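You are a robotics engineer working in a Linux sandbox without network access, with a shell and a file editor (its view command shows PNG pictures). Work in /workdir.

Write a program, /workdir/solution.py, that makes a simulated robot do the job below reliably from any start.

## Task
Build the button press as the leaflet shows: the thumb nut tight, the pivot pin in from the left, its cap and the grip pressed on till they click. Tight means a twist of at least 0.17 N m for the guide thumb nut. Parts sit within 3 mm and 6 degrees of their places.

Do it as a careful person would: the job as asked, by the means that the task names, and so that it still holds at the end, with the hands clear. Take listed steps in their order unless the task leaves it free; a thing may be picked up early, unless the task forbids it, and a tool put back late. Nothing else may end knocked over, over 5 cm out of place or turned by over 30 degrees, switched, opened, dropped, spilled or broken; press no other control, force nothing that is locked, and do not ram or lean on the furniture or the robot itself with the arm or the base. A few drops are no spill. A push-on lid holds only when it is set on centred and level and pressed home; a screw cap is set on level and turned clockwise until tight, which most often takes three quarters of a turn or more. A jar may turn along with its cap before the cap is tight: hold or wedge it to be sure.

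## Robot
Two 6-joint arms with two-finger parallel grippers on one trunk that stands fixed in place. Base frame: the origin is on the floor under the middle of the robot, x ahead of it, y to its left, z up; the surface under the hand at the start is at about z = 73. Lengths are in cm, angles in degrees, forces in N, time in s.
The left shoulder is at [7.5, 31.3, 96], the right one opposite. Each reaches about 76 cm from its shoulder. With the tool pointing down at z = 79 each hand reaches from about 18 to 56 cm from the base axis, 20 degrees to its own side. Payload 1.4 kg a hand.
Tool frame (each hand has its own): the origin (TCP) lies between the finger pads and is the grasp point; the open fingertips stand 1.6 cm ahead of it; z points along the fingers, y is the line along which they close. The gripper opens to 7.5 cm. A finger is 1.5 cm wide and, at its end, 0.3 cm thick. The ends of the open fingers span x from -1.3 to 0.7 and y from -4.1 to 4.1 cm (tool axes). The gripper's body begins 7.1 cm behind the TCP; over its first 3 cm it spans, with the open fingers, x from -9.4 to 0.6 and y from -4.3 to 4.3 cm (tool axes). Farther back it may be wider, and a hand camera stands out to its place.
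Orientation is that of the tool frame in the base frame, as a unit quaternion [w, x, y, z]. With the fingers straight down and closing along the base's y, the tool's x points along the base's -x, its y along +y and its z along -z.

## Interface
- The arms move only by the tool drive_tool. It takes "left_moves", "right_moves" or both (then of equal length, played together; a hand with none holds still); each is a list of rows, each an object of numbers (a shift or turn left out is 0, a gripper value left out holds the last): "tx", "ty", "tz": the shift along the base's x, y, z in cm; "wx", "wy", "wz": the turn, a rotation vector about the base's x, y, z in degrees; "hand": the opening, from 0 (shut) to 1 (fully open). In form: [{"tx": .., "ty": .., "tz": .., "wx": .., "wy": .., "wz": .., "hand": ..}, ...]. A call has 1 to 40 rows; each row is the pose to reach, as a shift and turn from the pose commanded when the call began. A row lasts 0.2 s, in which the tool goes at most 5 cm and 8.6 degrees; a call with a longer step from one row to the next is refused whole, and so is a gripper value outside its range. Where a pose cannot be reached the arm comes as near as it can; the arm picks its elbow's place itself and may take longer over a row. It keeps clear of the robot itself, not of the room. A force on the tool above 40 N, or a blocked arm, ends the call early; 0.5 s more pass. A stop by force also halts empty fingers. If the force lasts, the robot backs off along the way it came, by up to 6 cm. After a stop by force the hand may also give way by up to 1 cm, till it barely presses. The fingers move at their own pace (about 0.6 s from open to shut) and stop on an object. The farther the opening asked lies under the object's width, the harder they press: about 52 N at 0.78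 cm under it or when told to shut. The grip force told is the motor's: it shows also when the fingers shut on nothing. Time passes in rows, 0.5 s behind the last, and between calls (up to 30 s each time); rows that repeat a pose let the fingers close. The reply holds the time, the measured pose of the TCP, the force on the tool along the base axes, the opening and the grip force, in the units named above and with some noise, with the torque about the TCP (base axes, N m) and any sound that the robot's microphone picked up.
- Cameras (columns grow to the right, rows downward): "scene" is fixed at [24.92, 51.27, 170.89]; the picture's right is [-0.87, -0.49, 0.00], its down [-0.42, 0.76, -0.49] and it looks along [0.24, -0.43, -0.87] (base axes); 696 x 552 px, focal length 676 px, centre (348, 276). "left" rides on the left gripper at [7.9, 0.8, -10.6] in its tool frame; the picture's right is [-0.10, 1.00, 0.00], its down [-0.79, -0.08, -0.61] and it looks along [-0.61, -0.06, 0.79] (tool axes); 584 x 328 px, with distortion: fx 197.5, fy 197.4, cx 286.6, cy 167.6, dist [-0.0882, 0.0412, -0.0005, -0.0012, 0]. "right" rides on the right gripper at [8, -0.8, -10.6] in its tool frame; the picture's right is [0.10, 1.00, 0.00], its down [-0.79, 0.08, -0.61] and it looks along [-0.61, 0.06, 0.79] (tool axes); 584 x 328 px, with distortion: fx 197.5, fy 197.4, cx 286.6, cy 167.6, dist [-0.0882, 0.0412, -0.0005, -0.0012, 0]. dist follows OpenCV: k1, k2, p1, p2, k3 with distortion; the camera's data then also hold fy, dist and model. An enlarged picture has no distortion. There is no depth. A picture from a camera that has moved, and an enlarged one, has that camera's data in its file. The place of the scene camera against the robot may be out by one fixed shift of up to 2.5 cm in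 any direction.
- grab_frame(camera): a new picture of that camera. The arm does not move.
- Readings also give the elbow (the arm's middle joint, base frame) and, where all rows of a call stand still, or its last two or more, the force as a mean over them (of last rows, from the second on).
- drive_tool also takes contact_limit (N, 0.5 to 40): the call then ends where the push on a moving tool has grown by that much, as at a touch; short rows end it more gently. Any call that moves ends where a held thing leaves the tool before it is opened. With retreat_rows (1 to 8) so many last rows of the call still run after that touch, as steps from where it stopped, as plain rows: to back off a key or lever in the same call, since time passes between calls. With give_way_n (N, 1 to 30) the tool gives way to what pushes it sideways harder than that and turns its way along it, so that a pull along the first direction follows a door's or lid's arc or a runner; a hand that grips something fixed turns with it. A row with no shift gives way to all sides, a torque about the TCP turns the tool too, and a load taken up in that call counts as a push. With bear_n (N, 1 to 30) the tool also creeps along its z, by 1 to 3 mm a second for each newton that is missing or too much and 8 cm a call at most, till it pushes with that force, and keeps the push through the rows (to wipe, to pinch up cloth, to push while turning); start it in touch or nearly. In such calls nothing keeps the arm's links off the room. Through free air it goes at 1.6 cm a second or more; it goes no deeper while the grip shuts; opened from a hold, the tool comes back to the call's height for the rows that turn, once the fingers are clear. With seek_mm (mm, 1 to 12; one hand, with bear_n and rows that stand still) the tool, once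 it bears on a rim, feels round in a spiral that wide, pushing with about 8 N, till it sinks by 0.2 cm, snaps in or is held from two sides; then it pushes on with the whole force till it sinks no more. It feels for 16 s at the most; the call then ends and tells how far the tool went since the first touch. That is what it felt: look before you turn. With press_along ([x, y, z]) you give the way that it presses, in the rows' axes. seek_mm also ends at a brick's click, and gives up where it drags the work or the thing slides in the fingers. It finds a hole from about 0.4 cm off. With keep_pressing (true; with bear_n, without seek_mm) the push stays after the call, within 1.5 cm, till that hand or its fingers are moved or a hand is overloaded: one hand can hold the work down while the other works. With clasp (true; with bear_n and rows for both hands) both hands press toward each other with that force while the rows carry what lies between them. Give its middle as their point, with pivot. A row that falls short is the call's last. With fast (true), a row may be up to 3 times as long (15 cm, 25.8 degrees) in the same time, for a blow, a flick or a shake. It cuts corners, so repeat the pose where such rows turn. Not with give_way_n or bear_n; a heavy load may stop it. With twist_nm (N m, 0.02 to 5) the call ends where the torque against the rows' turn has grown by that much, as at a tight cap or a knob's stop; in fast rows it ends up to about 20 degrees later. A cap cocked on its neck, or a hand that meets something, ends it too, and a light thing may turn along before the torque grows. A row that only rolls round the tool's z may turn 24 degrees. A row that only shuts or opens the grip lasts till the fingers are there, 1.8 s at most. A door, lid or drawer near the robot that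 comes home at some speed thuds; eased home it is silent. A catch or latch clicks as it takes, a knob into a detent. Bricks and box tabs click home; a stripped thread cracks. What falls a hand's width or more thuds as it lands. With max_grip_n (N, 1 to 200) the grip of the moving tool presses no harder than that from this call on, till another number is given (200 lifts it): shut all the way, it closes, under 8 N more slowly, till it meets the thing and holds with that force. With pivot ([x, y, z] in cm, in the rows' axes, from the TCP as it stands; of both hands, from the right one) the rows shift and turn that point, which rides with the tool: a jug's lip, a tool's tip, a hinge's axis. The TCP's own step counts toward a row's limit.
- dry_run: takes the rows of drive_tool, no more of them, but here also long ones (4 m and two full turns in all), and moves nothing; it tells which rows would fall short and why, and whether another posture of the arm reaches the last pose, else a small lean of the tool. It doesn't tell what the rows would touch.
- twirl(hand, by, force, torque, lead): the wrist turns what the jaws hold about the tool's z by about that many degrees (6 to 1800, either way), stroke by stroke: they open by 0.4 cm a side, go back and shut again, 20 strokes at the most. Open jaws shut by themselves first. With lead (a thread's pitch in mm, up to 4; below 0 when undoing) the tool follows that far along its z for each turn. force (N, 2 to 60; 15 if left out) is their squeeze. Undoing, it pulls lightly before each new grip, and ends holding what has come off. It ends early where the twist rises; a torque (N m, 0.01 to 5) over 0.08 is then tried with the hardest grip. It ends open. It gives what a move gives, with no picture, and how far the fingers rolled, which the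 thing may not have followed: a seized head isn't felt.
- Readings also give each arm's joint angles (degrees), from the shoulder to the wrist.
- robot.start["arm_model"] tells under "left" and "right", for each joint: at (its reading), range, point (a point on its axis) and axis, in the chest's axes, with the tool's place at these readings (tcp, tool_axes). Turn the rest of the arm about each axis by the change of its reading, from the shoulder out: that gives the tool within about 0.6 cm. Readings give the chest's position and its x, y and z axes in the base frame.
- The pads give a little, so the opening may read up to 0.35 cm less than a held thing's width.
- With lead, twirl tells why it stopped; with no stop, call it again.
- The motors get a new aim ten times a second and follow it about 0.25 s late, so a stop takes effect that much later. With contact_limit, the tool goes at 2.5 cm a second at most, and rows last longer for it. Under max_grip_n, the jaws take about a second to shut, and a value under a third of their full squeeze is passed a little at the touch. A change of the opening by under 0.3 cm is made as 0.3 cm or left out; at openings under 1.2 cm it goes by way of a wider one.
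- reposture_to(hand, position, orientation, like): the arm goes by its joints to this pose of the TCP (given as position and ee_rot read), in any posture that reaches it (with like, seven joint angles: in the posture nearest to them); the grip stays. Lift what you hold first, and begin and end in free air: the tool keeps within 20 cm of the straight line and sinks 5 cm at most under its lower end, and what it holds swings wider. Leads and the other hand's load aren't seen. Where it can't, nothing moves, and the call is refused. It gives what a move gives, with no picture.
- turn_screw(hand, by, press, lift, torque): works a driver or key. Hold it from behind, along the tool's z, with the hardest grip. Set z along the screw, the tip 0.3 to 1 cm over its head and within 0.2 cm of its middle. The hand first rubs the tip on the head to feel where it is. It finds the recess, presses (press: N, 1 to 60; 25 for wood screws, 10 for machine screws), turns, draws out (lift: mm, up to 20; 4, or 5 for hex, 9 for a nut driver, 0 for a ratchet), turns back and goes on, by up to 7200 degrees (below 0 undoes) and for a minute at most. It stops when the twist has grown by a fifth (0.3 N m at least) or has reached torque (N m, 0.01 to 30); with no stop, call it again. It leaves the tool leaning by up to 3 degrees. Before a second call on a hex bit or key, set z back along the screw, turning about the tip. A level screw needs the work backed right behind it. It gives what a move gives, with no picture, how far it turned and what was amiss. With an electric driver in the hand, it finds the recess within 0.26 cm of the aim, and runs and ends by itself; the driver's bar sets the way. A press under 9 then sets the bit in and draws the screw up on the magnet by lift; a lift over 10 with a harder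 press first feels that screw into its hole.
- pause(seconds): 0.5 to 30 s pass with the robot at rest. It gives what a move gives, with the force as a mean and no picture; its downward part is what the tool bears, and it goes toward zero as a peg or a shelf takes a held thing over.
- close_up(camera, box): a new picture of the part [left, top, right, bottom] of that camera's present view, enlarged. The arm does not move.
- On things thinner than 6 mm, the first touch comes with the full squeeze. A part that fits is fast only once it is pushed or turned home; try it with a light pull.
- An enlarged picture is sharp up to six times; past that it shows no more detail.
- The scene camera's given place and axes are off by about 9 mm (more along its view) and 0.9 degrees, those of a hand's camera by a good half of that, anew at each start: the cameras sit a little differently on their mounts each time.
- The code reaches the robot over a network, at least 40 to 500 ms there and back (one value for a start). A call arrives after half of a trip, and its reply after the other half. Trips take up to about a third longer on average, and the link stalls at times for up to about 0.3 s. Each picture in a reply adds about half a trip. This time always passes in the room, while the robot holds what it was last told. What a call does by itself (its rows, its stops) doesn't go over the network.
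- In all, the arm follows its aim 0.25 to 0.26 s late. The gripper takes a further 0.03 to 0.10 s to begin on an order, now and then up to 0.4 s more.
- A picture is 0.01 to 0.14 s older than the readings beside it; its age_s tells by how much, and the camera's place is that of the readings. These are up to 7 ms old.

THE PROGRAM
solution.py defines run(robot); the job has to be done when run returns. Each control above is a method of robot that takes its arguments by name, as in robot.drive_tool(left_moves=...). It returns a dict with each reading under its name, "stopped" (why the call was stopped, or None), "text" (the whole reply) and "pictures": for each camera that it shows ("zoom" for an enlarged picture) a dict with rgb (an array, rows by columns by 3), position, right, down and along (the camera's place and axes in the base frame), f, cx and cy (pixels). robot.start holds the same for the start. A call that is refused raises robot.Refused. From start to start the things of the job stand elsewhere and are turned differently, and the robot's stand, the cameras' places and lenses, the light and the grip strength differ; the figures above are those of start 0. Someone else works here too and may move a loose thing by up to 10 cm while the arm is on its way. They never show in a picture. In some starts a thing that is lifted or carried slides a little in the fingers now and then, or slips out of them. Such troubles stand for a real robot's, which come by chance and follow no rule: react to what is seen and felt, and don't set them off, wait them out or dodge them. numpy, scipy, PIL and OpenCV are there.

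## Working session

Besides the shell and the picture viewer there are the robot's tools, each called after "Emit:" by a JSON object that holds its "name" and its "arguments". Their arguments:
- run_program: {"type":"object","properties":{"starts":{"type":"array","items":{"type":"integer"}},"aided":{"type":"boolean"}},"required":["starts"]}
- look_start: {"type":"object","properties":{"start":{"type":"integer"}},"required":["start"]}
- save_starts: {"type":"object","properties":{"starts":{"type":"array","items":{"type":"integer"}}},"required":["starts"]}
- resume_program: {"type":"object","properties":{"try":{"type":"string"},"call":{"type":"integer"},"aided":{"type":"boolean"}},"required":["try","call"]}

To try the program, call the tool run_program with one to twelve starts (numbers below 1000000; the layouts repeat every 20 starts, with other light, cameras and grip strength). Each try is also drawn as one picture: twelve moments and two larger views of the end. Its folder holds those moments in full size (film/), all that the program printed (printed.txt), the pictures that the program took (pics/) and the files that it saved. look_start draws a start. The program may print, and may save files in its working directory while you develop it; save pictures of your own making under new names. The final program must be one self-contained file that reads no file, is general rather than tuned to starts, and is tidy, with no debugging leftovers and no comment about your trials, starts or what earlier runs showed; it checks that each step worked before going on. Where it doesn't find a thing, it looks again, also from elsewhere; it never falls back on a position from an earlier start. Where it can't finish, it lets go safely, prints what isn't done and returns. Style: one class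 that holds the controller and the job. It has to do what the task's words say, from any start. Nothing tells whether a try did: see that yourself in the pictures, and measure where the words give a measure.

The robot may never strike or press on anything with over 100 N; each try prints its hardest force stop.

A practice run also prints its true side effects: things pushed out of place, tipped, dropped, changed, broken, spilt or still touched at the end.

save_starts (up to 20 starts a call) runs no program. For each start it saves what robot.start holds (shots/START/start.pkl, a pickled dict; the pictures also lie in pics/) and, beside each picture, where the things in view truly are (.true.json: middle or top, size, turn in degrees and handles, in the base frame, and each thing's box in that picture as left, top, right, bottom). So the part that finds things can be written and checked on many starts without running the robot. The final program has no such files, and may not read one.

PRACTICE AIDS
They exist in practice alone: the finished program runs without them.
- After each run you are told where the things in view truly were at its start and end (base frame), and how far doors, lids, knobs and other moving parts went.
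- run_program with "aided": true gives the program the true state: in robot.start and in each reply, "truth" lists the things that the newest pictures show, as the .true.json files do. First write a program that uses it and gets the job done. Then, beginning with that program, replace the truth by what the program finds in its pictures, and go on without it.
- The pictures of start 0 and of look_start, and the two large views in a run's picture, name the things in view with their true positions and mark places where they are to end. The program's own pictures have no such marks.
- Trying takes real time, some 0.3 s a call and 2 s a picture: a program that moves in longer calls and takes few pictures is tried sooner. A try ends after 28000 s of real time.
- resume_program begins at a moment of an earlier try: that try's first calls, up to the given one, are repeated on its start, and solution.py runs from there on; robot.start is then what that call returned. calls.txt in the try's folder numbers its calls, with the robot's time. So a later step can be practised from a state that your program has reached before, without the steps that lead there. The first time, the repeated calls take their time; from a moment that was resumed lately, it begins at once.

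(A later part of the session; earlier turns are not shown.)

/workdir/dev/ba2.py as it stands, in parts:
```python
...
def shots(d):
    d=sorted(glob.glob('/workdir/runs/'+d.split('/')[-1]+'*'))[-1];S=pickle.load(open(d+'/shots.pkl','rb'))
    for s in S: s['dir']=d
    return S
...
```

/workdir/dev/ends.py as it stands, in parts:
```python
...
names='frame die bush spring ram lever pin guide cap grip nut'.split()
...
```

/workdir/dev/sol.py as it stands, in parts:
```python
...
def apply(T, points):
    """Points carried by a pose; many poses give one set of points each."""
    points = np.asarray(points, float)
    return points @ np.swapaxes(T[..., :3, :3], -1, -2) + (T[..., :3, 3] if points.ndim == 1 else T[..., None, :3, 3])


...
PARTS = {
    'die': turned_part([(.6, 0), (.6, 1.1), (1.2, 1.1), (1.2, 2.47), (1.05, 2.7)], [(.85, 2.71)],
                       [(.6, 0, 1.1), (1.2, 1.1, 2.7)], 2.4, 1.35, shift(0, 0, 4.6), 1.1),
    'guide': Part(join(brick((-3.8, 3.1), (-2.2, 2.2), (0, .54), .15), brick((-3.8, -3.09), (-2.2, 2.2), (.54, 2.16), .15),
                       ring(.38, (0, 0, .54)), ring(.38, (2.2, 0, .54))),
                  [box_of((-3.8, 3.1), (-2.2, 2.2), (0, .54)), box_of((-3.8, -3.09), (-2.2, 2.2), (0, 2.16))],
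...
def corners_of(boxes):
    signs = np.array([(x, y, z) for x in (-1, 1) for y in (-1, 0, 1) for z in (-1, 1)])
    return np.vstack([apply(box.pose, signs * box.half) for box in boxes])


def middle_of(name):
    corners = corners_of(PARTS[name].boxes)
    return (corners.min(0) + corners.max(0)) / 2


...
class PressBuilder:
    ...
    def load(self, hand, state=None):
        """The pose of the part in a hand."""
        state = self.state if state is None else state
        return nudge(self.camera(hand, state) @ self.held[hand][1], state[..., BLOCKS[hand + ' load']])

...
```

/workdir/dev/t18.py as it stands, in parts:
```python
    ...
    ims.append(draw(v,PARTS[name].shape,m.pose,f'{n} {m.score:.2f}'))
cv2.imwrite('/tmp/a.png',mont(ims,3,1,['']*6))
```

```bash
cd /workdir/dev; cat > /tmp/ends66.txt <<'E'
251: 48.0 -10.8 85.1 -83 43.6 -9.6 78.9 -148 43.6 -9.6 89.5 -147 43.5 -9.5 92.5 128 43.5 -9.6 89.7 -90 41.6 -9.9 95.7 -82 49.1 -8.8 95.7 -173 44.5 -15.9 79.8 -84 49.5 -11.7 95.7 -173 32.7 -11.1 95.6 -83 44.4 -16.2 80.2 176
252: 46.2 -9.2 85.1 -82 41.8 -8.0 78.9 -139 41.7 -8.0 89.5 -73 41.7 -7.9 92.5 -114 41.7 -8.0 89.7 45 39.8 -8.4 95.7 -82 47.2 -7.2 95.7 -172 42.6 -14.3 79.8 -82 47.6 -10.1 95.7 -172 30.9 -9.6 95.6 -83 42.6 -14.5 80.2 -15
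253: 48.1 -10.5 85.1 -84 43.7 -9.3 78.9 -111 43.7 -9.2 89.5 -168 43.6 -9.2 92.5 -59 43.7 -9.2 89.7 120 41.8 -9.5 95.7 -83 49.2 -8.5 95.7 6 44.4 -15.5 79.8 -84 49.6 -11.4 95.7 -174 32.8 -10.5 95.6 109 44.4 -15.8 80.2 96
254: 45.8 -14.9 85.1 -85 41.4 -13.5 78.9 64 41.3 -13.6 89.5 -6 41.2 -13.6 92.5 -92 41.3 -13.6 89.7 54 39.4 -13.7 95.7 -85 46.9 -12.9 95.7 5 41.9 -19.9 79.8 -84 47.2 -15.8 95.7 -175 30.4 -14.5 95.6 95 42.0 -20.1 80.2 106
255: 47.2 -15.0 85.1 -87 42.8 -13.5 78.9 10 42.8 -13.4 89.5 -126 nan nan nan nan 42.8 -13.4 89.7 -178 40.8 -13.6 95.7 -87 48.4 -13.0 95.7 3 43.1 -19.7 79.8 -87 48.5 -16.0 95.7 -177 31.9 -14.1 95.6 -97 43.2 -20.0 80.2 53
256: 47.3 -12.9 85.1 -87 42.9 -11.4 78.9 29 42.9 -11.4 89.5 48 42.8 -11.3 92.5 -159 42.8 -11.4 89.7 -167 40.9 -11.5 95.7 -87 48.5 -11.0 95.7 3 43.2 -17.7 79.8 -87 48.6 -13.9 95.7 3 31.9 -12.1 95.6 -87 43.3 -18.0 80.2 55
257: 48.2 -10.2 85.1 -92 44.0 -8.3 78.9 10 44.0 -8.2 89.5 -75 43.9 -8.1 92.5 170 43.9 -8.2 89.7 81 42.0 -8.2 95.7 -92 49.6 -8.4 95.7 -1 43.8 -14.6 79.8 -92 49.5 -11.3 95.7 -2 33.0 -7.8 95.6 -93 43.8 -14.9 80.2 -89
258: 46.4 -6.5 85.1 -85 42.1 -5.1 78.9 -102 42.0 -5.1 89.5 20 42.0 -5.1 92.5 -88 42.0 -5.1 89.7 155 39.9 -5.4 95.7 -84 47.5 -4.5 95.7 5 42.6 -11.4 79.8 -85 47.7 -7.5 95.7 5 30.9 -6.3 95.6 -85 42.6 -11.7 80.2 15
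E
python ends.py /tmp/ends66.txt
python - <<'E'
import cv2,glob,numpy as np
ims=[]
for s in range(251,259):
    im=cv2.imread(f'/workdir/runs/066_start{s}/film.png')[600:1000,60:580].copy()
    cv2.putText(im,str(s),(12,385),0,.9,(0,255,255),2);ims.append(im)
F=sorted(glob.glob('/workdir/runs/066_start255/pics/*_zoom.png'),key=lambda f:int(f.split('/')[-1].split('_')[0]))
hand=[f for f in F if cv2.imread(f).shape[1]==584][-8::2]
for f in hand:
    im=cv2.copyMakeBorder(cv2.resize(cv2.imread(f),(520,292)),0,108,0,0,0);cv2.putText(im,'255 '+f.split('/')[-1],(12,385),0,.7,(0,255,255),2);ims.append(im)
cv2.imwrite('/tmp/a.png',np.vstack([np.hstack(ims[i:i+4]) for i in (0,4,8)]))
E
grep -h "Trying\|built\|Not done\|Stopped" ../runs/06[56]_*/printed.txt | sort | uniq -c; cmp ../solution.py ../runs/066_start258/solution.py && cmp ../solution.py ../runs/065_start239/solution.py && echo same file; grep -c "^class " ../solution.py
```

```text
251 mm: die 0.4 bush 0.4 spring 1.1 ram 0.7 lever 0.9 pin 0.9 guide 1.7 cap 1.3 grip 1.6 nut 0.3 | worst guide 1.7 | deg 1.0
252 mm: die 0.5 bush 0.6 spring 1.3 ram 0.6 lever 1.4 pin 0.0 guide 0.5 cap 0.2 grip 1.5 nut 1.1 | worst grip 1.5 | deg 0.0
253 mm: die 0.8 bush 0.3 spring 0.9 ram 0.3 lever 1.6 pin 0.6 guide 0.4 cap 1.4 grip 0.8 nut 0.2 | worst lever 1.6 | deg 1.0
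254 mm: die 0.4 bush 1.2 spring 2.2 ram 1.2 lever 0.4 pin 0.5 guide 1.2 cap 0.8 grip 1.1 nut 0.6 | worst spring 2.2 | deg 1.0
255 mm: die 0.9 bush 0.9 spring nan ram 0.9 lever 0.6 pin 1.0 guide 0.8 cap 0.1 grip 1.4 nut 0.9 | worst spring nan | deg 0.0
256 mm: die 0.6 bush 0.6 spring 1.8 ram 1.6 lever 0.1 pin 0.6 guide 1.1 cap 0.1 grip 1.7 nut 0.3 | worst spring 1.8 | deg 0.0
257 mm: die 0.4 bush 0.8 spring 2.2 ram 1.5 lever 0.2 pin 0.7 guide 0.6 cap 1.0 grip 0.9 nut 0.5 | worst spring 2.2 | deg 1.0
258 mm: die 0.8 bush 0.2 spring 0.2 ram 0.2 lever 1.5 pin 0.5 guide 0.7 cap 0.5 grip 3.6 nut 0.4 | worst grip 3.6 | deg 1.0
     20 The press is built.
      1 Trying again, as the bush slipped out of the left hand
      1 Trying again, as the cap or its place is not seen
      1 Trying again, as the frame has been moved
      1 Trying again, as the grip is not fast
      1 Trying again, as the guide slipped out of the right hand
      2 Trying again, as the lever does not sit well
      1 Trying again, as the nut slipped out of the right hand
      1 Trying again, as the pin slipped out of the left hand
      1 Trying again, as the pin sticks
      2 Trying again, as the ram slipped out of the left hand
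      1 Trying again, as the right camera does not see the frame
      2 Trying again, as there was no way to take the pin
same file
3
```

View /tmp/a.png

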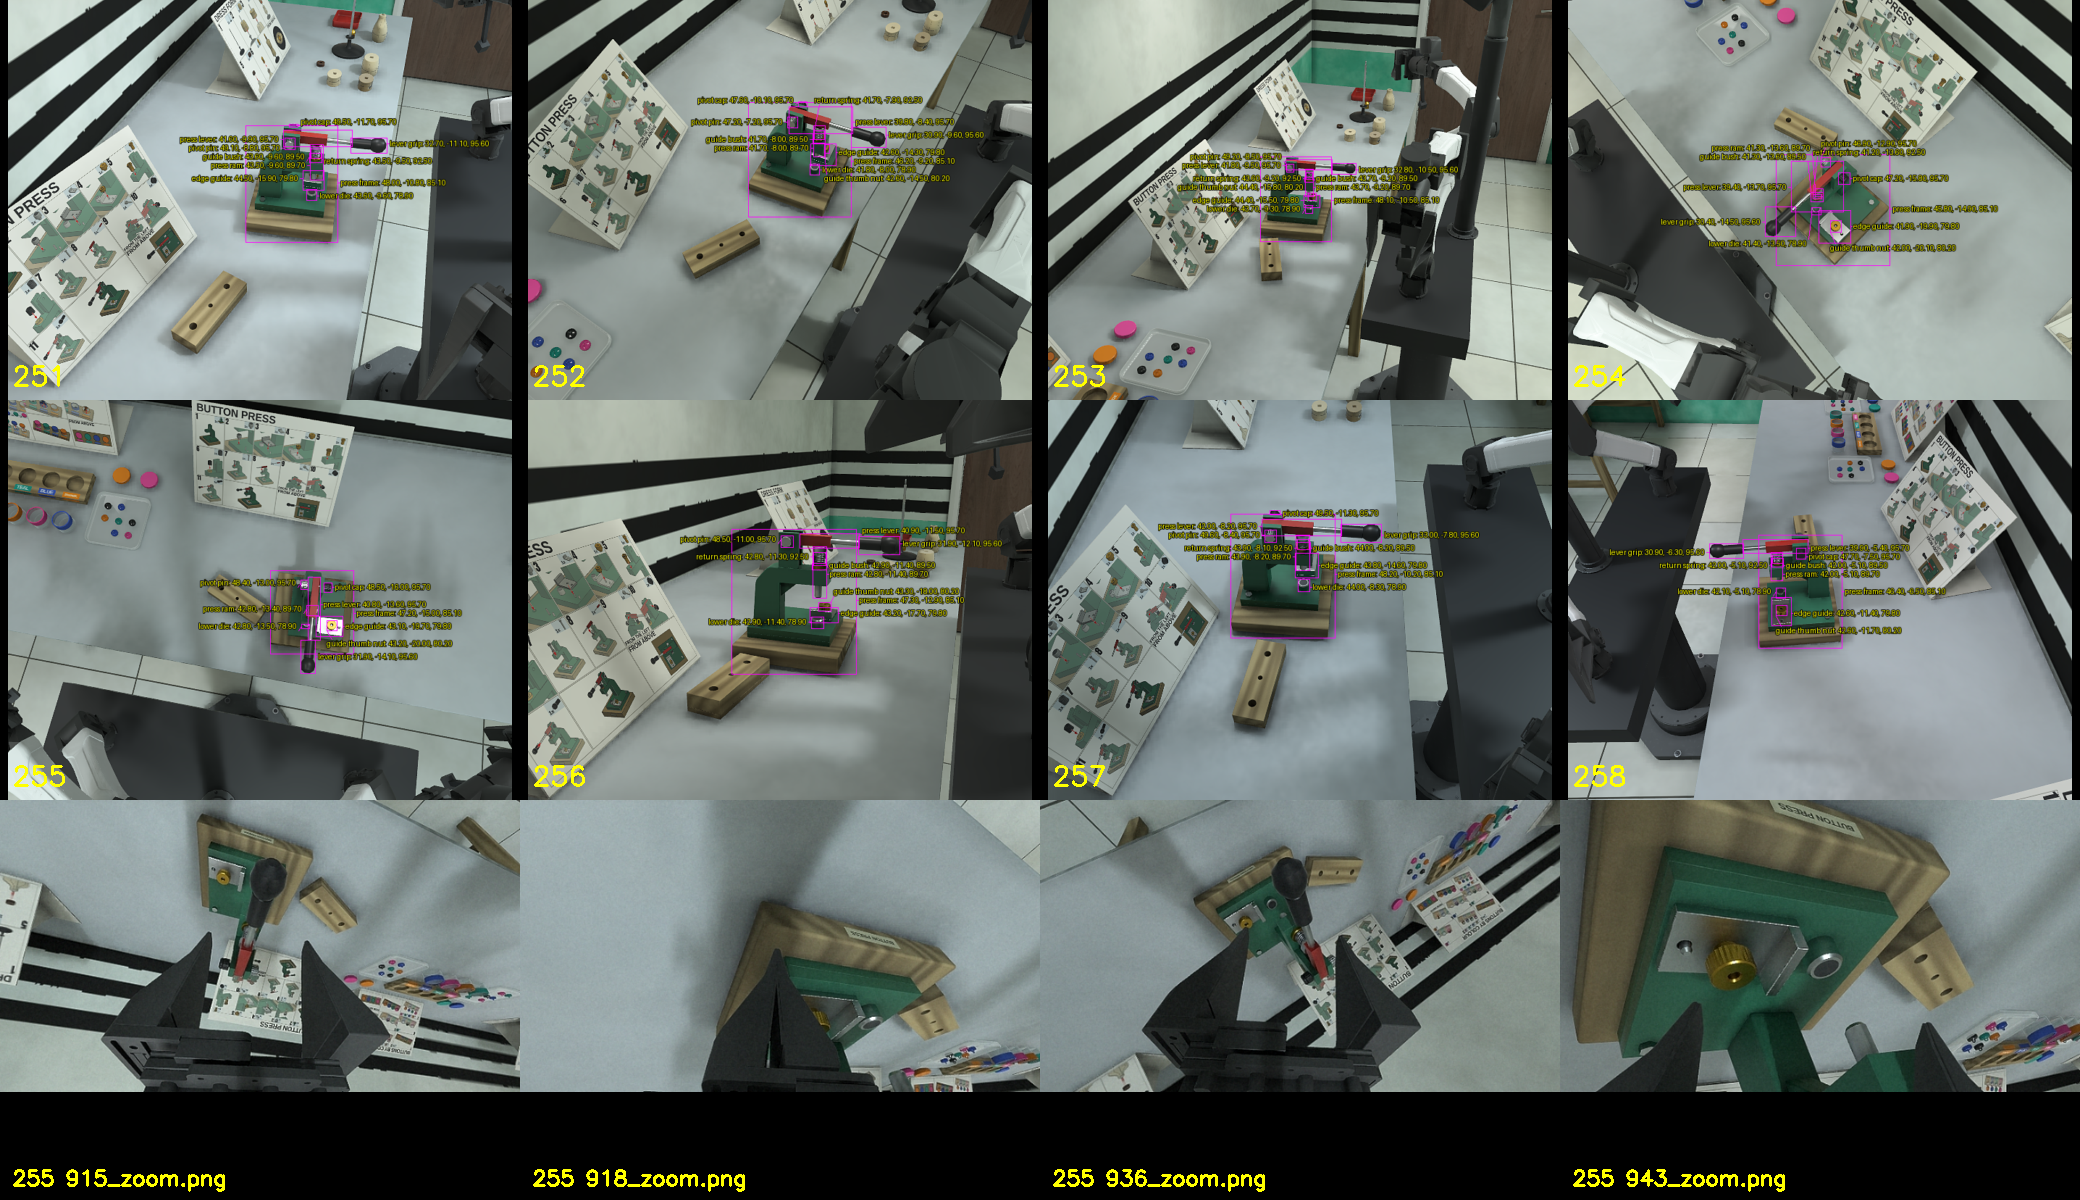

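```bash
cd /workdir/dev; cat > t_.py <<'E'
import numpy as np,glob,pickle,re
from sol import PARTS,middle_of,apply,corners_of
np.set_printoptions(precision=2,suppress=True,linewidth=170)
from ends import names
nom={n:(lambda c:(c.min(0)+c.max(0))/2)(apply(PARTS[n].seat,corners_of(PARTS[n].boxes))) for n in names[1:]}
nom['frame']=np.array([1.75,4.25,12.1])
print({k:v.round(2) for k,v in nom.items()})
rng=np.random.default_rng(0)
RIGID=dict(frame=(.0,.0),die=(.03,.03),bush=(.03,.03),nut=(.02,.02),guide=(.06,.06),pin=(.08,.04),cap=(.08,.04))
def offsets(P,yaw):
    """posterior of the grip's and lever's offset, given the rounding"""
    N=200000;a=np.radians(yaw+rng.uniform(-.5,.5,N));c,s=np.cos(a),np.sin(a)
    f=np.array(P['frame'][:2])+rng.uniform(-.05,.05,(N,2))
    def local(n):
        d=np.array(P[n][:2])+rng.uniform(-.05,.05,(N,2))-f
        return np.c_[d[:,0]*c+d[:,1]*s,-d[:,0]*s+d[:,1]*c]+nom['frame'][:2]-nom[n][:2]
    w=np.ones(N)
    for n,sg in RIGID.items():
        if n!='frame' and n in P: w*=np.exp(-.5*((local(n)/(np.array(sg)+.02))**2).sum(1))
    w/=w.sum();g=local('grip');m=w@g
    return m,np.sqrt(w@(g-m)**2),w@local('lever'),w@(np.linalg.norm(g,axis=1)>.3)
for f in ('/tmp/ends65.txt','/tmp/ends66.txt'):
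    for line in open(f):
        st,t=line.split(':');A=np.array(t.split(),float).reshape(11,4)
        print(st,*offsets({n:A[i] for i,n in enumerate(names) if not np.isnan(A[i,0])},A[0,3]))
NAMES={'frame':'press frame','die':'lower die','guide':'edge guide','nut':'guide thumb nut','bush':'guide bush','lever':'press lever','pin':'pivot pin','cap':'pivot cap','grip':'lever grip'}
print('logged: true offset, lever, program estimate, sightings of the grip')
for d in sorted(glob.glob('../runs/06[0-4]_*')):
    try: S=pickle.load(open(d+'/shots.pkl','rb'));log=open(d+'/log.txt').read()
    except Exception: continue
    if 'DONE grip' not in log: continue
    T=S[-1]['truth'];P={k:T[v]['centre'] for k,v in NAMES.items()}
    m,sd,l,p=offsets(P,T['press frame']['yaw'])
    est=apply(S[-1]['seated']['grip'],middle_of('grip'))-nom['grip']
    print(d[8:],m,l,round(p,2),'est',est,log.count("see_seated ['grip']"))
E
python t_.py; tail -45 ../runs/066_start258/calls.txt | awk '{printf "%s:%s ",int($2),substr($4,1,1)}'
```

```text
{'die': array([0.  , 0.  , 5.95]), 'bush': array([ 0.  ,  0.  , 16.42]), 'spring': array([ 0.  ,  0.  , 19.42]), 'ram': array([ 0.  ,  0.  , 16.62]), 'lever': array([ 0. , -2.1, 22.8]), 'pin': array([-0.15,  5.5 , 22.87]), 'guide': array([6.29, 0.  , 6.78]), 'cap': array([ 2.8 ,  5.5 , 22.87]), 'grip': array([  0.  , -11.1 ,  22.87]), 'nut': array([6.64, 0.  , 7.19]), 'frame': array([ 1.75,  4.25, 12.1 ])}
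239 [0.19 0.08] [0.06 0.04] [0.12 0.09] 0.06970446349123621
240 [0.1  0.15] [0.05 0.04] [0.11 0.13] 0.0002499225427373303
241 [0.04 0.14] [0.07 0.04] [-0.01  0.1 ] 0.00011642834101472654
242 [0.14 0.1 ] [0.06 0.04] [0.05 0.13] 0.003693332174641092
243 [-0.03  0.12] [0.07 0.04] [0.02 0.12] 0.00028343074300713725
244 [0.12 0.1 ] [0.06 0.04] [0.06 0.11] 0.0003569035180803037
245 [0.08 0.07] [0.06 0.03] [-0.    0.06] 0.0
246 [0.12 0.06] [0.07 0.03] [-0.01  0.1 ] 0.0002887421807650168
247 [0.16 0.09] [0.06 0.03] [0.07 0.11] 0.02101720346348122
248 [0.18 0.11] [0.05 0.03] [0.12 0.11] 0.026558355311892837
249 [-0.06  0.12] [0.05 0.03] [-0.02  0.16] 1.5215411052290277e-07
250 [0.03 0.11] [0.07 0.04] [0.04 0.12] 0.0
251 [0.13 0.1 ] [0.07 0.03] [0.05 0.08] 0.014276413416919867
252 [0.12 0.14] [0.05 0.04] [0.13 0.12] 0.0004589267610829918
253 [0.11 0.11] [0.07 0.03] [0.07 0.17] 0.005169777949563673
254 [-0.02  0.06] [0.07 0.04] [-0.01  0.1 ] 0.0
255 [0.12 0.13] [0.06 0.04] [0.06 0.05] 0.0016857072005071715
256 [0.13 0.03] [0.07 0.04] [0.01 0.05] 0.0034692337754037824
257 [-0.07  0.05] [0.07 0.04] [-0.01  0.06] 0.00024690362590114247
258 [ 0.24 -0.09] [0.07 0.04] [ 0.11 -0.05] 0.2774520138646209
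logged: true offset, lever, program estimate, sightings of the grip
060_start181 [0.07 0.05] [-0.01  0.11] 0.0 est [ 0.02  0.06 -0.17] 2
060_start187 [-0.03  0.12] [-0.04  0.14] 0.0 est [-0.12  0.02 -0.27] 3
060_start197 [-0.01  0.14] [-0.09  0.09] 0.0 est [-0.15  0.05 -0.2 ] 3
060_start198 [-0.03  0.14] [-0.02  0.08] 0.0 est [ 0.08  0.05 -0.15] 2
060_start199 [0.15 0.09] [0.12 0.1 ] 0.0 est [ 0.1  -0.04 -0.19] 3
060_start210 [-0.03  0.07] [0.01 0.1 ] 0.0 est [-0.04  0.05 -0.22] 3
060_start211 [0.03 0.13] [-0.06  0.11] 0.0 est [ 0.05 -0.03 -0.15] 2
060_start212 [0.36 0.15] [0.17 0.05] 0.96 est [ 0.05  0.18 -0.16] 2
062_start196 [0.07 0.1 ] [0.02 0.11] 0.0 est [ 0.05  0.08 -0.21] 2
062_start200 [-0.03  0.08] [-0.05  0.05] 0.0 est [-0.1   0.03 -0.24] 3
062_start202 [0.03 0.06] [0.04 0.14] 0.0 est [-0.01  0.09 -0.18] 2
062_start203 [0.06 0.11] [0.11 0.12] 0.0 est [ 0.1  -0.03 -0.18] 3
062_start204 [0.19 0.13] [0.11 0.13] 0.14 est [-0.01  0.07 -0.16] 2
062_start205 [ 0.03 -0.06] [ 0.02 -0.06] 0.0 est [ 0.06 -0.18 -0.16] 2
062_start206 [-0.07  0.11] [-0.1   0.12] 0.0 est [-0.04  0.29 -0.12] 3
062_start209 [0.01 0.12] [-0.03  0.13] 0.0 est [-0.17  0.04 -0.21] 3
062_start213 [0.26 0.15] [0.17 0.15] 0.5 est [-0.04  0.11 -0.18] 2
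062_start214 [-0.03  0.05] [0.01 0.07] 0.0 est [-0.01 -0.11 -0.1 ] 3
062_start215 [0.2  0.04] [0.09 0.08] 0.08 est [ 0.12  0.04 -0.18] 2
063_start208 [0.   0.15] [0.03 0.15] 0.0 est [ 0.04  0.06 -0.22] 3
063_start216 [-0.06  0.15] [-0.02  0.15] 0.01 est [-0.07  0.05 -0.21] 4
063_start217 [0.1 0.1] [0.1  0.11] 0.0 est [ 0.06  0.06 -0.19] 3
063_start218 [0.06 0.12] [0.09 0.1 ] 0.0 est [ 0.04  0.08 -0.19] 3
063_start219 [-0.07  0.11] [-0.03  0.12] 0.0 est [-0.12  0.08 -0.12] 3
063_start220 [0.28 0.05] [0.13 0.1 ] 0.44 est [ 0.07  0.08 -0.16] 4
063_start221 [0.11 0.05] [0.01 0.09] 0.0 est [ 0.05 -0.1  -0.17] 3
063_start222 [0.16 0.12] [0.09 0.07] 0.04 est [ 0.04 -0.04 -0.15] 3
063_start223 [0.08 0.09] [0.12 0.1 ] 0.0 est [ 0.09  0.05 -0.22] 2
063_start224 [-0.03  0.1 ] [-0.   0.1] 0.0 est [ 0.    0.11 -0.2 ] 4
063_start225 [0.1  0.12] [-0.01  0.08] 0.0 est [-0.06  0.1  -0.27] 3
063_start226 [-0.1   0.12] [-0.12  0.12] 0.01 est [-0.04  0.14 -0.32] 3
064_start227 [-0.13  0.12] [-0.05  0.14] 0.03 est [-0.09 -0.01 -0.18] 3
064_start228 [0.14 0.04] [0.06 0.04] 0.0 est [-0.05  0.15 -0.25] 3
064_start229 [0.02 0.1 ] [-0.   0.1] 0.0 est [-0.02  0.03 -0.22] 2
064_start230 [0.04 0.11] [0.04 0.13] 0.0 est [-0.06 -0.02 -0.14] 3
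064_start231 [0.08 0.11] [0.03 0.15] 0.0 est [-0.04  0.05 -0.17] 3
064_start232 [-0.16  0.14] [-0.1   0.07] 0.1 est [-0.17  0.02 -0.18] 6
064_start233 [0.   0.12] [-0.06  0.05] 0.0 est [-0.    0.06 -0.17] 2
064_start234 [0.03 0.13] [0.04 0.13] 0.0 est [-0.02  0.18 -0.14] 2
064_start235 [-0.13  0.15] [-0.11  0.1 ] 0.07 est [-0.15 -0.01 -0.16] 5
064_start236 [-0.01  0.06] [-0.06  0.1 ] 0.0 est [-0.01  0.04 -0.12] 2
064_start237 [-0.13  0.14] [-0.07  0.15] 0.04 est [-0.05 -0.09 -0.1 ] 3
064_start238 [-0.12  0.08] [-0.1   0.12] 0.01 est [-0.04  0.09 -0.13] 2
1878:c 1879:c 1880:c 1881:d 1882:d 1884:d 1891:d 1892:d 1895:d 1896:c 1897:c 1903:d 1904:c 1905:c 1908:d 1909:d 1919:d 1920:d 1921:c 1924:d 1925:d 1926:d 1927:d 1928:d 1930:d 1933:d 1936:d 1939:d 1941:d 1942:d 1944:d 1946:d 1955:d 1957:d 1962:d 1968:d 1968:c 1970:c 1975:d 1975:c 1978:c 1984:d 1984:c 1986:c 1991:d 
```

```bash
cd /workdir; cmp solution.py /tmp/solution_065.py && echo same; wc -l solution.py src/*; ls runs | tail -5; diff -r src /tmp/src_065 && echo src_same
```

```text
same
  3043 solution.py
   253 src/a_space.py
   325 src/b_vision.py
   322 src/c_things.py
   693 src/d_core.py
   310 src/e_find.py
   596 src/f_parts.py
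   154 src/g_haul.py
   390 src/h_job.py
  6086 total
066_start254
066_start255
066_start256
066_start257
066_start258
src_same
```

```bash
cd /workdir; grep -n "def " src/h_job.py | head -100
```

```text
4:    def leave(self, hand, seat):
11:    def release(self, hand):
17:    def insert(self, name):
26:    def put_spring(self, name):
33:    def put_ram(self, name):
62:    def put_lever(self, name):
67:        def dip(side, keys):
83:    def put_cap(self, name):
105:    def put_grip(self, name):
124:    def unhand(self, hand):
129:    def snap_cap(self):
155:    def snap_grip(self):
182:    def centre_lever(self):
200:    def nut_strokes(self):
214:    def tighten_nut(self):
237:    def see_seated(self, name):
261:    def to_do(self):
264:    def clicked(self, name):
267:    def do_step(self):
293:    def recover(self, trouble):
299:    def free_hands(self):
307:    def draw_back(self, hand, seat, height):
313:    def withdraw(self, hand):
327:    def take_bearings(self):
342:    def get_ready(self):
351:    def persist(self, task, *arguments, remedy=None):
364:    def assemble(self):
377:    def build(self):
389:def run(robot):
```

```bash
cd /workdir; cat src/h_job.py
```

```text
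    # ------------------------------------------------------------ the steps of the leaflet

    def leave(self, hand, seat):
        """Makes sure that the held part is at its seat, and leaves it there."""
        self.sight(hand, seat, self.off_seat(hand, seat)[2])
        if np.hypot(*self.off_seat(hand, seat)[:2]) > .5:
            raise Trouble(f'the {self.held[hand][0]} is beside its place')
        self.release(hand)

    def release(self, hand):
        name = self.held[hand][0]
        self.let_go(hand)
        self.seated[name] = inverse(self.frame()) @ self.work() @ PARTS[name].seat
        self.slide(hand, self.tool(hand) @ shift(0, 0, -2.5), .6)

    def insert(self, name):
        """Puts a part into its hole or over its stud."""
        hand, seat = self.fetch(name)
        self.approach(hand, seat, PARTS[name].depth)
        self.enter(hand, seat, PARTS[name].depth)
        if not self.lower(hand, seat, RELEASE.get(name, 0.), 4, twist=4 * (name == 'guide')):
            raise Trouble(f'the {name} sticks')
        self.leave(hand, seat)

    def put_spring(self, name):
        hand, seat = self.fetch(name)
        self.approach(hand, seat, 0)
        self.lay(hand, seat, .2, .7)
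        self.lower(hand, seat, 0, 1, 1.5)
        self.leave(hand, seat)

    def put_ram(self, name):
        """The ram passes through the spring, wherever that stands, and takes it along to the bush's bore."""
        hand, seat = self.fetch(name)
        self.focus_on('spring')
        self.approach(hand, seat, PARTS[name].depth)
        self.align(hand, seat, 10.2, .15)
        for _ in range(4):
            self.align(hand, seat, 9.5, .07)
            inward = np.clip(between(self.work() @ seat, self.frame() @ seat)[:2], -.3, .3)
            keys = (3, .3, 8.8, 0), (3, 1, 8.3, .5), (1, 1, 8.3, .5)
            off = self.stroke(hand, seat, [(rows, *share * inward, z, 0, 0, 0, 0, 0, -press) for rows, share, z, press in keys])
            if 8.5 < off[2] < 8.9 and np.hypot(*off[:2]) < .6:
                self.lower(hand, seat @ shift(*inward, 0), 8.2, 2, 1.)
            seen, off = self.sight(hand, seat, 8.2), self.off_seat(hand, seat)
            if seen and off[2] < 8.7 and np.hypot(*off[:2]) < .45:
                break
            self.draw_back(hand, seat, 10.2)
            self.unsettle_focus(1)
            self.watch_seat(hand, seat, PARTS[name].depth, True)
        else:
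            raise Trouble('the ram does not go into the spring')
        self.draw_back(hand, seat, 7.8)
        self.focus_on(None)
        self.align(hand, seat, 7.2, .07)
        self.stroke(hand, seat, [(5, 0, 0, 5.5, 0, 0, 0, 0, 0, -1.5)])
        if not self.lower(hand, seat, .3, 4, 2):
            raise Trouble('the ram sticks')
        self.leave(hand, seat)

    def put_lever(self, name):
        """The lever dips into the fork with one edge first, and is laid down with its hole in line with the fork's."""
        hand, seat = self.fetch(name)
        self.approach(hand, seat, PARTS[name].depth)

        def dip(side, keys):
            return self.stroke(hand, seat, [(rows, side * x, 0, z, 0, side * lean, 0, side * push, 0, -press)
                                            for rows, x, z, lean, push, press in keys])

        for side in (1, -1) * 3:
            self.align(hand, seat, 2.9, .08)
            off = dip(side, [(3, -.25, 2.9, 12, 0, 0), (4, -.25, 2.15, 12, 0, 1), (1, -.25, 2.15, 12, 0, 1)])
            level = 2.15 - max(off[2] - 2.25, 0)
            off = dip(side, [(2, -.25, level, 12, 0, 1.5), (4, 0, level - .1, 12, 1.2, 1.5),
                             (5, 0, level - .4, 0, .6, 1), (2, 0, level - .5, 0, 0, 1)])
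            if off[2] < 2.1 and abs(off[0]) < .4 and self.lower(hand, seat, .6, 2, 1.):
                self.lay(hand, seat, .14, 0)
                return self.leave(hand, seat)
            self.slide(hand, self.over_seat(hand, seat, 3.2), .4, free=False)
        raise Trouble('the lever does not go into the fork')

    def put_cap(self, name):
        """The left hand keeps the pin's head against the fork while the right one puts the cap on its end."""
        hand, seat = self.fetch(name)
        self.approach(hand, seat, PARTS[name].depth)
        self.align(hand, seat, 1.7, .1)
        across = self.frame()[:3, 0]
        self.brace('left', 'pin', across, 32)
        for _ in range(3):
            self.push('left', shift(.3 * across) @ self.tool('left'), PINCH, np.outer([2, 3.5, 3.5], across))
            backed = self.tool('left')
            self.enter(hand, seat, PARTS[name].depth)
            self.lower(hand, seat, .1)
            self.press(hand, -across, 'left', across, lambda force: force - 2, (12, 20, 27))
            if not self.snapped():
                self.sight(hand, seat, 0)
            off = self.off_seat(hand, seat)
            if self.snapped() or max(np.hypot(*off[:2]), (backed - self.tool('left'))[:3, 3] @ across + off[2]) < .5:
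                self.release(hand)
                return self.unhand('left')
            self.slide(hand, self.over_seat(hand, seat, 2), .4, free=False)
        raise Trouble('the cap does not go on the pin')

    def put_grip(self, name):
        """The rod gives way to the lightest touch, so the grip can't feel its way: it is aimed anew till it slides on."""
        hand, seat = self.fetch(name)
        mouth = PARTS[name].depth
        self.focus_on('lever')
        self.approach(hand, seat, mouth)
        for attempt in range(12):
            self.align(hand, seat, mouth + .35, .05)
            aim = self.random.normal(size=2) * .07 * (attempt > 1)
            height = self.stroke(hand, seat, [(rows, *aim, mouth - 1, 0, 0, 0, 0, 0, 0) for rows in (6, 2)])[2]
            if height < mouth - .45 and self.sight(hand, seat, height) and np.hypot(*self.off_seat(hand, seat)[:2]) < .5:
                self.lower(hand, seat, 0, 2)
            if self.off_seat(hand, seat)[2] < 1.5:
                return self.leave(hand, seat)
            self.draw_back(hand, seat, mouth + .6)
            if attempt % 3 == 2:
                self.watch_seat(hand, seat, mouth, True)
        raise Trouble('the grip does not go on the rod')

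    def unhand(self, hand):
        self.follow(hand, self.joints(hand)[None], free=False)
        self.set_gap(hand, self.gap[hand] + 1.4)
        self.slide(hand, self.tool(hand) @ shift(0, 0, -2.5), .6)

    def snap_cap(self):
        """Squeezes the pin's head and the cap in one hand. They barely fit, so one finger first leans on the head."""
        turns = tool_axes(*np.meshgrid([90, -90], np.arange(-60, 76, 5.))).reshape(-1, 3, 3)
        grasps = pose(turns, PIVOT + .2 * X) @ shift(-PINCH)
        worths = {hand: self.grasp_worth(hand, grasps, FULL_GAP, ['pin', 'cap', 'arm']) for hand in SIDE}
        hand, grasp = self.best_of(worths, grasps)
        side = -np.sign(grasp[0, 1])
        finger = shift(0, side * FULL_GAP / 2, FINGERTIP[2])
        start = grasp @ nudge(finger, np.array([0, .3 * side, -2.4, 10 * side, 0, 0])) @ inverse(finger)
        self.go_over(hand, start, FULL_GAP, 1.5)
        self.slide(hand, self.frame() @ start, .5)
        self.see_frame(self.look(hand, apply(self.frame(), PIVOT), 7))
        self.settle(hand, self.frame() @ start, finger[:3, 3], within=.12)
        keys = [(4, .3, 1, 10, 0, 0), (3, -.2, 1, 10, 3, 0), (2, -.2, 1, 10, 3, 0),
                (5, -.2, .8, 0, 2.5, 0), (4, -.15, 0, 0, 1, 1.5)]
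        self.trace(hand, self.frame() @ grasp @ finger, finger,
                   [(rows, 0, side * out, -back, side * lean, 0, 0, 0, -side * push, ahead)
                    for rows, out, back, lean, push, ahead in keys])
        if between(self.frame() @ grasp, self.tool(hand))[2] > -.8:
            self.follow(hand, self.joints(hand)[None], free=False)
            self.set_gap(hand, 0, max_grip_n=200)
            self.note(self.robot.pause(seconds=.5))
            self.set_gap(hand, FULL_GAP)
        self.slide(hand, self.tool(hand) @ shift(0, 0, -3), .5, free=False)
        return self.snapped()

    def snap_grip(self):
        """One hand pushes the grip along the rod while the other holds the base down, lest the frame tip."""
        back = -self.place_of('grip')[:3, 2]
        knob = self.seated['grip'] @ KNOB_GRASPS
        ends = []
        for hand in SIDE:
            pushes = self.grasp_worth(hand, knob, KNOB.width + 1.2, ['grip', 'arm'], back, 48)
            holds = self.grasp_worth(OTHER[hand], BASE_HOLDS @ shift(0, 0, -.5), 0, ['arm'], -Z, 42)
            qs = self.reach(OTHER[hand], self.frame() @ BASE_HOLDS)[0]
            for i in np.argsort(-pushes)[:20]:
                boxes = self.arm_boxes(hand, self.reach(hand, self.frame() @ knob[i])[0])
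                to_links = distance(arm_balls(OTHER[hand], qs), boxes).min(1) - LINK_RADIUS
                worth = holds * np.clip(np.minimum(self.room(OTHER[hand], qs, 0, boxes)[1], to_links) / 3, 0, 1)
                ends.append((pushes[i] + worth.max(), hand, knob[i], BASE_HOLDS[worth.argmax()]))
        _, hand, grasp, hold = max(ends, key=lambda end: end[0])
        helper = OTHER[hand]
        self.park(hand)
        self.go_over(helper, hold, 0, 2)
        self.slide(helper, self.frame() @ hold @ shift(0, 0, -.2), .5)
        self.push(helper, self.frame() @ hold, FINGERTIP, np.outer([1, 3, 3], -Z))
        self.go_over(hand, grasp, KNOB.width + 1.4, 2.5, False)
        self.close_on(hand, grasp, KNOB.width)
        self.press(hand, back, helper, -Z, lambda force: np.minimum(1.3 * force - 7, 29), (22, 27, 31, 35, 39, 43))
        self.unhand(hand)
        self.slide(helper, shift(0, 0, 2.5) @ self.tool(helper), .6)
        return self.snapped()

    def centre_lever(self):
        """The lever has play in the fork; fingers that close on its ball from both sides set it straight."""
        grasps = PARTS['grip'].seat @ KNOB_GRASPS
        grasps, aside = grasps[np.abs(grasps[:, 0, 1]) > .99], 0.
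        for attempt in range(5):
            self.see_seated('grip')
            off = apply(self.seated['grip'], middle_of('grip'))[0]
            if abs(off) < .14 + .03 * attempt:
                return
            aside -= off * .8 * (attempt > 0)
            worths = {hand: self.grasp_worth(hand, grasps, KNOB.width + 2.2, ['grip', 'arm']) for hand in SIDE}
            hand, grasp = self.best_of(worths, shift(aside * X) @ grasps)
            self.park(OTHER[hand])
            self.go_over(hand, grasp, KNOB.width + 2.2, 2.5)
            self.close_on(hand, grasp, KNOB.width, 15)
            self.unhand(hand)
        raise Trouble('the lever does not stay straight')

    def nut_strokes(self):
        """The hand, and its grasps on the nut from the start of a stroke to its end."""
        T, plans = self.frame() @ PARTS['nut'].seat @ shift(0, 0, .25), []
        for hand in SIDE:
            cost = self.costs(hand, 'nut', T, GRASPS['nut'], True)
            for count in range(4, 12):
                worst = np.max([np.roll(cost, -k, 1) for k in range(count + 1)], 0) + np.abs(TILTS)[:, None] / 90 - count / 6
                tilt, spin = np.unravel_index(worst.argmin(), worst.shape)
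                plans.append((worst.min(), hand, TILTS[tilt], spin * 10 - 180 + np.arange(2 * count, -1, -1) * 5.))
        cost, hand, tilt, spins = min(plans, key=lambda plan: plan[0])
        if not np.isfinite(cost):
            raise Trouble('there is no room to turn the nut')
        return hand, inverse(self.frame()) @ T @ grasp_poses(PARTS['nut'], np.full(len(spins), tilt), spins)

    def tighten_nut(self):
        """Turns the nut down stroke by stroke till it twice stands a twist well over the one asked for."""
        hand, grasps = self.nut_strokes()
        wide = PARTS['nut'].width + .8
        self.go_over(hand, grasps[-1], wide + .4, 2.5)
        self.slide(hand, self.frame() @ grasps[-1], .6)
        stops = 0
        for stroke in range(int(3600 / (5 * len(grasps)))):
            qs = self.reach(hand, self.frame() @ grasps)[0]
            back = forward(hand, self.aims_for(hand, np.r_[self.joints(hand)[None], qs[::-2], qs[:1]])[0])
            self.drive({hand: back}, {hand: np.r_[[wide] * (len(back) - 1), 0]}, max_grip_n=50 if stops else 25)
            if abs(self.gap[hand] - PARTS['nut'].width) > .45:
                break
            done = self.follow(hand, qs[1:], free=False, twist_nm=FIRM_TWIST if stops else .15)
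            early = np.linalg.norm(between(self.frame() @ grasps[-1], self.tool(hand))[3:]) > 2.5 * len(grasps) - 5
            stops = 0 if done else stops + (early or not stops)
            if stops > 2:
                break
            if stroke % 8 == 7:
                self.see_frame(self.look(hand, apply(self.frame(), STUD), 9))
        self.unhand(hand)
        return stops > 2

    def see_seated(self, name):
        """Looks at a part that was left at its seat and tells whether it sits well; one that is gone is forgotten."""
        part, marks = PARTS[name], apply(self.place_of(name), core_of(name))
        point = apply(self.place_of(name), np.array(part.hold) * [0, 0, 1])
        marks = np.r_[[point], marks[distance(marks, boxes_at(self.frame(), FRAME_BOXES)) > .1]]
        self.focus_on(name)
        sightings = 0
        for attempt in range(4):
            hand = self.view_from_near(point, marks, [*self.seated], attempt > 0)
            if not self.look_at_frame(hand, point, 15 if name == 'grip' else 9, 1.):
                self.check_frame()
                point = apply(self.place_of(name), np.array(part.hold) * [0, 0, 1])
            elif self.see_focus(hand, point, 3.5 + .2 * size_of(name), 1.2):
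                sightings += 1
                off = between(part.seat, self.seated[name])
                well = -.6 < off[2] < SEATED_BELOW.get(name, .3) and np.hypot(*off[:2]) < SEATED_WITHIN.get(name, .25)
                if well or sightings > 1:
                    break
        self.focus_on(None)
        if not sightings:
            self.forget(name)
            raise Lost(f'the {name} is not at its place')
        return well

    def to_do(self):
        return [name for name in STEPS if name not in self.fast]

    def clicked(self, name):
        return name in ('cap', 'grip') and name in self.seated and self.snapped()

    def do_step(self):
        """Puts the next part on, checks it and makes it fast."""
        name = self.to_do()[0]
        met = MEETS.get(name)
        if met and name not in self.seated and name in self.tried and not self.see_seated(met):
            self.fast.discard(met)
            return
        self.tried.add(name)
        if not (self.clicked(name) or name in self.seated and self.see_seated(name)):
            self.heard = ''
            dict(spring=self.put_spring, ram=self.put_ram, lever=self.put_lever, cap=self.put_cap,
                 grip=self.put_grip).get(name, self.insert)(name)
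            if not (self.clicked(name) or self.see_seated(name)):
                raise Trouble(f'the {name} does not sit well')
        fasten = dict(nut=self.tighten_nut, cap=self.snap_cap, grip=self.snap_grip).get(name)
        if fasten and not self.clicked(name) and not fasten():
            raise Trouble(f'the {name} is not fast')
        if met:
            self.seated[met] = PARTS[met].seat
        if name == 'grip':
            self.park_both()
            self.centre_lever()
            self.fast.discard('die')  # it only stands in its hole, so the snap may have jolted it
        self.fast.add(name)
        self.heard, self.failed = '', {hand: [] for hand in SIDE}

    def recover(self, trouble):
        print('Trying again, as', trouble)
        for hand in SIDE:
            self.failed[hand].append(self.tool(hand))
        self.free_hands()

    def free_hands(self):
        self.focus_on(None)
        for hand in SIDE:
            if hand in self.held and self.withdraw(hand):
                self.set_down(hand)
            elif self.gripping(hand):
                self.unhand(hand)

    def draw_back(self, hand, seat, height):
        """Moves the held part along a seat's axis to that height."""
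        way = (self.work() @ seat)[:3, 2] * (height - self.off_seat(hand, seat)[2])
        self.slide(hand, shift(way) @ self.tool(hand), .4, free=False)
        self.check_load(hand)

    def withdraw(self, hand):
        """Draws the held part out of its seat, if it is in it; one that will not come out is left there."""
        name = self.held[hand][0]
        part = PARTS[name]
        for attempt in range(4):
            off = self.off_seat(hand, part.seat)
            if np.hypot(*off[:2]) > 2.8 or not -1.5 < off[2] < part.depth + .7 * (not attempt):
                return True
            if attempt == 2:
                self.rock(hand, inverse(self.work()) @ self.load(hand), -4)
            self.draw_back(hand, part.seat, part.depth + 1)
        self.release(hand)
        return False

    def take_bearings(self):
        """Finds the frame and learns the arms' errors from it, which is void if it is moved meanwhile."""
        self.state, self.spread, self.frame_anchor = 0 * FIRST_DOUBT, np.diag(FIRST_DOUBT ** 2), None
        self.find_frame()
        self.park_both()
        self.see_frame(self.look('scene', apply(self.frame(), (1, 4, 10)), 20), 6.)
        self.see_surroundings()
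        before = inverse(self.camera('scene')) @ self.frame()
        for hand in sorted(SIDE, key=lambda hand: -SIDE[hand] * self.frame()[1, 3]):
            self.calibrate(hand)
            self.park_both()
        self.check_frame()
        if np.linalg.norm(between(self.camera('scene') @ before, self.frame())[[0, 1, 5]] * STANCE_CM) > 1.5:
            raise Trouble('the frame has been moved')

    def get_ready(self):
        """Finds the frame, what stands around and the parts."""
        self.fixtures = [box_of((TABLE_FRONT, 120), (-40, 25), (TABLE, TABLE + 24))]
        self.park_both()
        self.persist(self.take_bearings, remedy=self.park_both)
        self.see_surroundings()
        self.persist(self.survey)
        self.see_surroundings()

    def persist(self, task, *arguments, remedy=None):
        """Does a task, and after trouble frees the hands, looks around and tries again."""
        trouble = None
        for _ in range(6):
            try:
                if trouble:
                    self.recover(trouble)
                    (remedy or self.survey)()
                return task(*arguments)
            except Trouble as new:
                trouble = new
        raise trouble

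    def assemble(self):
        """Does the steps in their order; the frame is brought home first, and again if someone moves it."""
        stance = np.zeros(3)
        for _ in range(2 * len(STEPS)):
            if not self.to_do():
                break
            self.persist(self.survey)
            if np.linalg.norm(stance_gap(stance, stance_of(self.frame())) * STANCE_CM) > 5 and 'lever' not in self.seated:
                with suppress(Trouble):
                    self.bring_home()
                stance = stance_of(self.frame())
            self.persist(self.do_step)

    def build(self):
        try:
            self.get_ready()
            self.assemble()
        except Trouble as trouble:
            print('Stopped, as', trouble)
            with suppress(Trouble):
                self.free_hands()
        print('Not done: ' + ', '.join(self.to_do()) if self.to_do() else 'The press is built.')
        self.park_both()


def run(robot):
    PressBuilder(robot).build()
```

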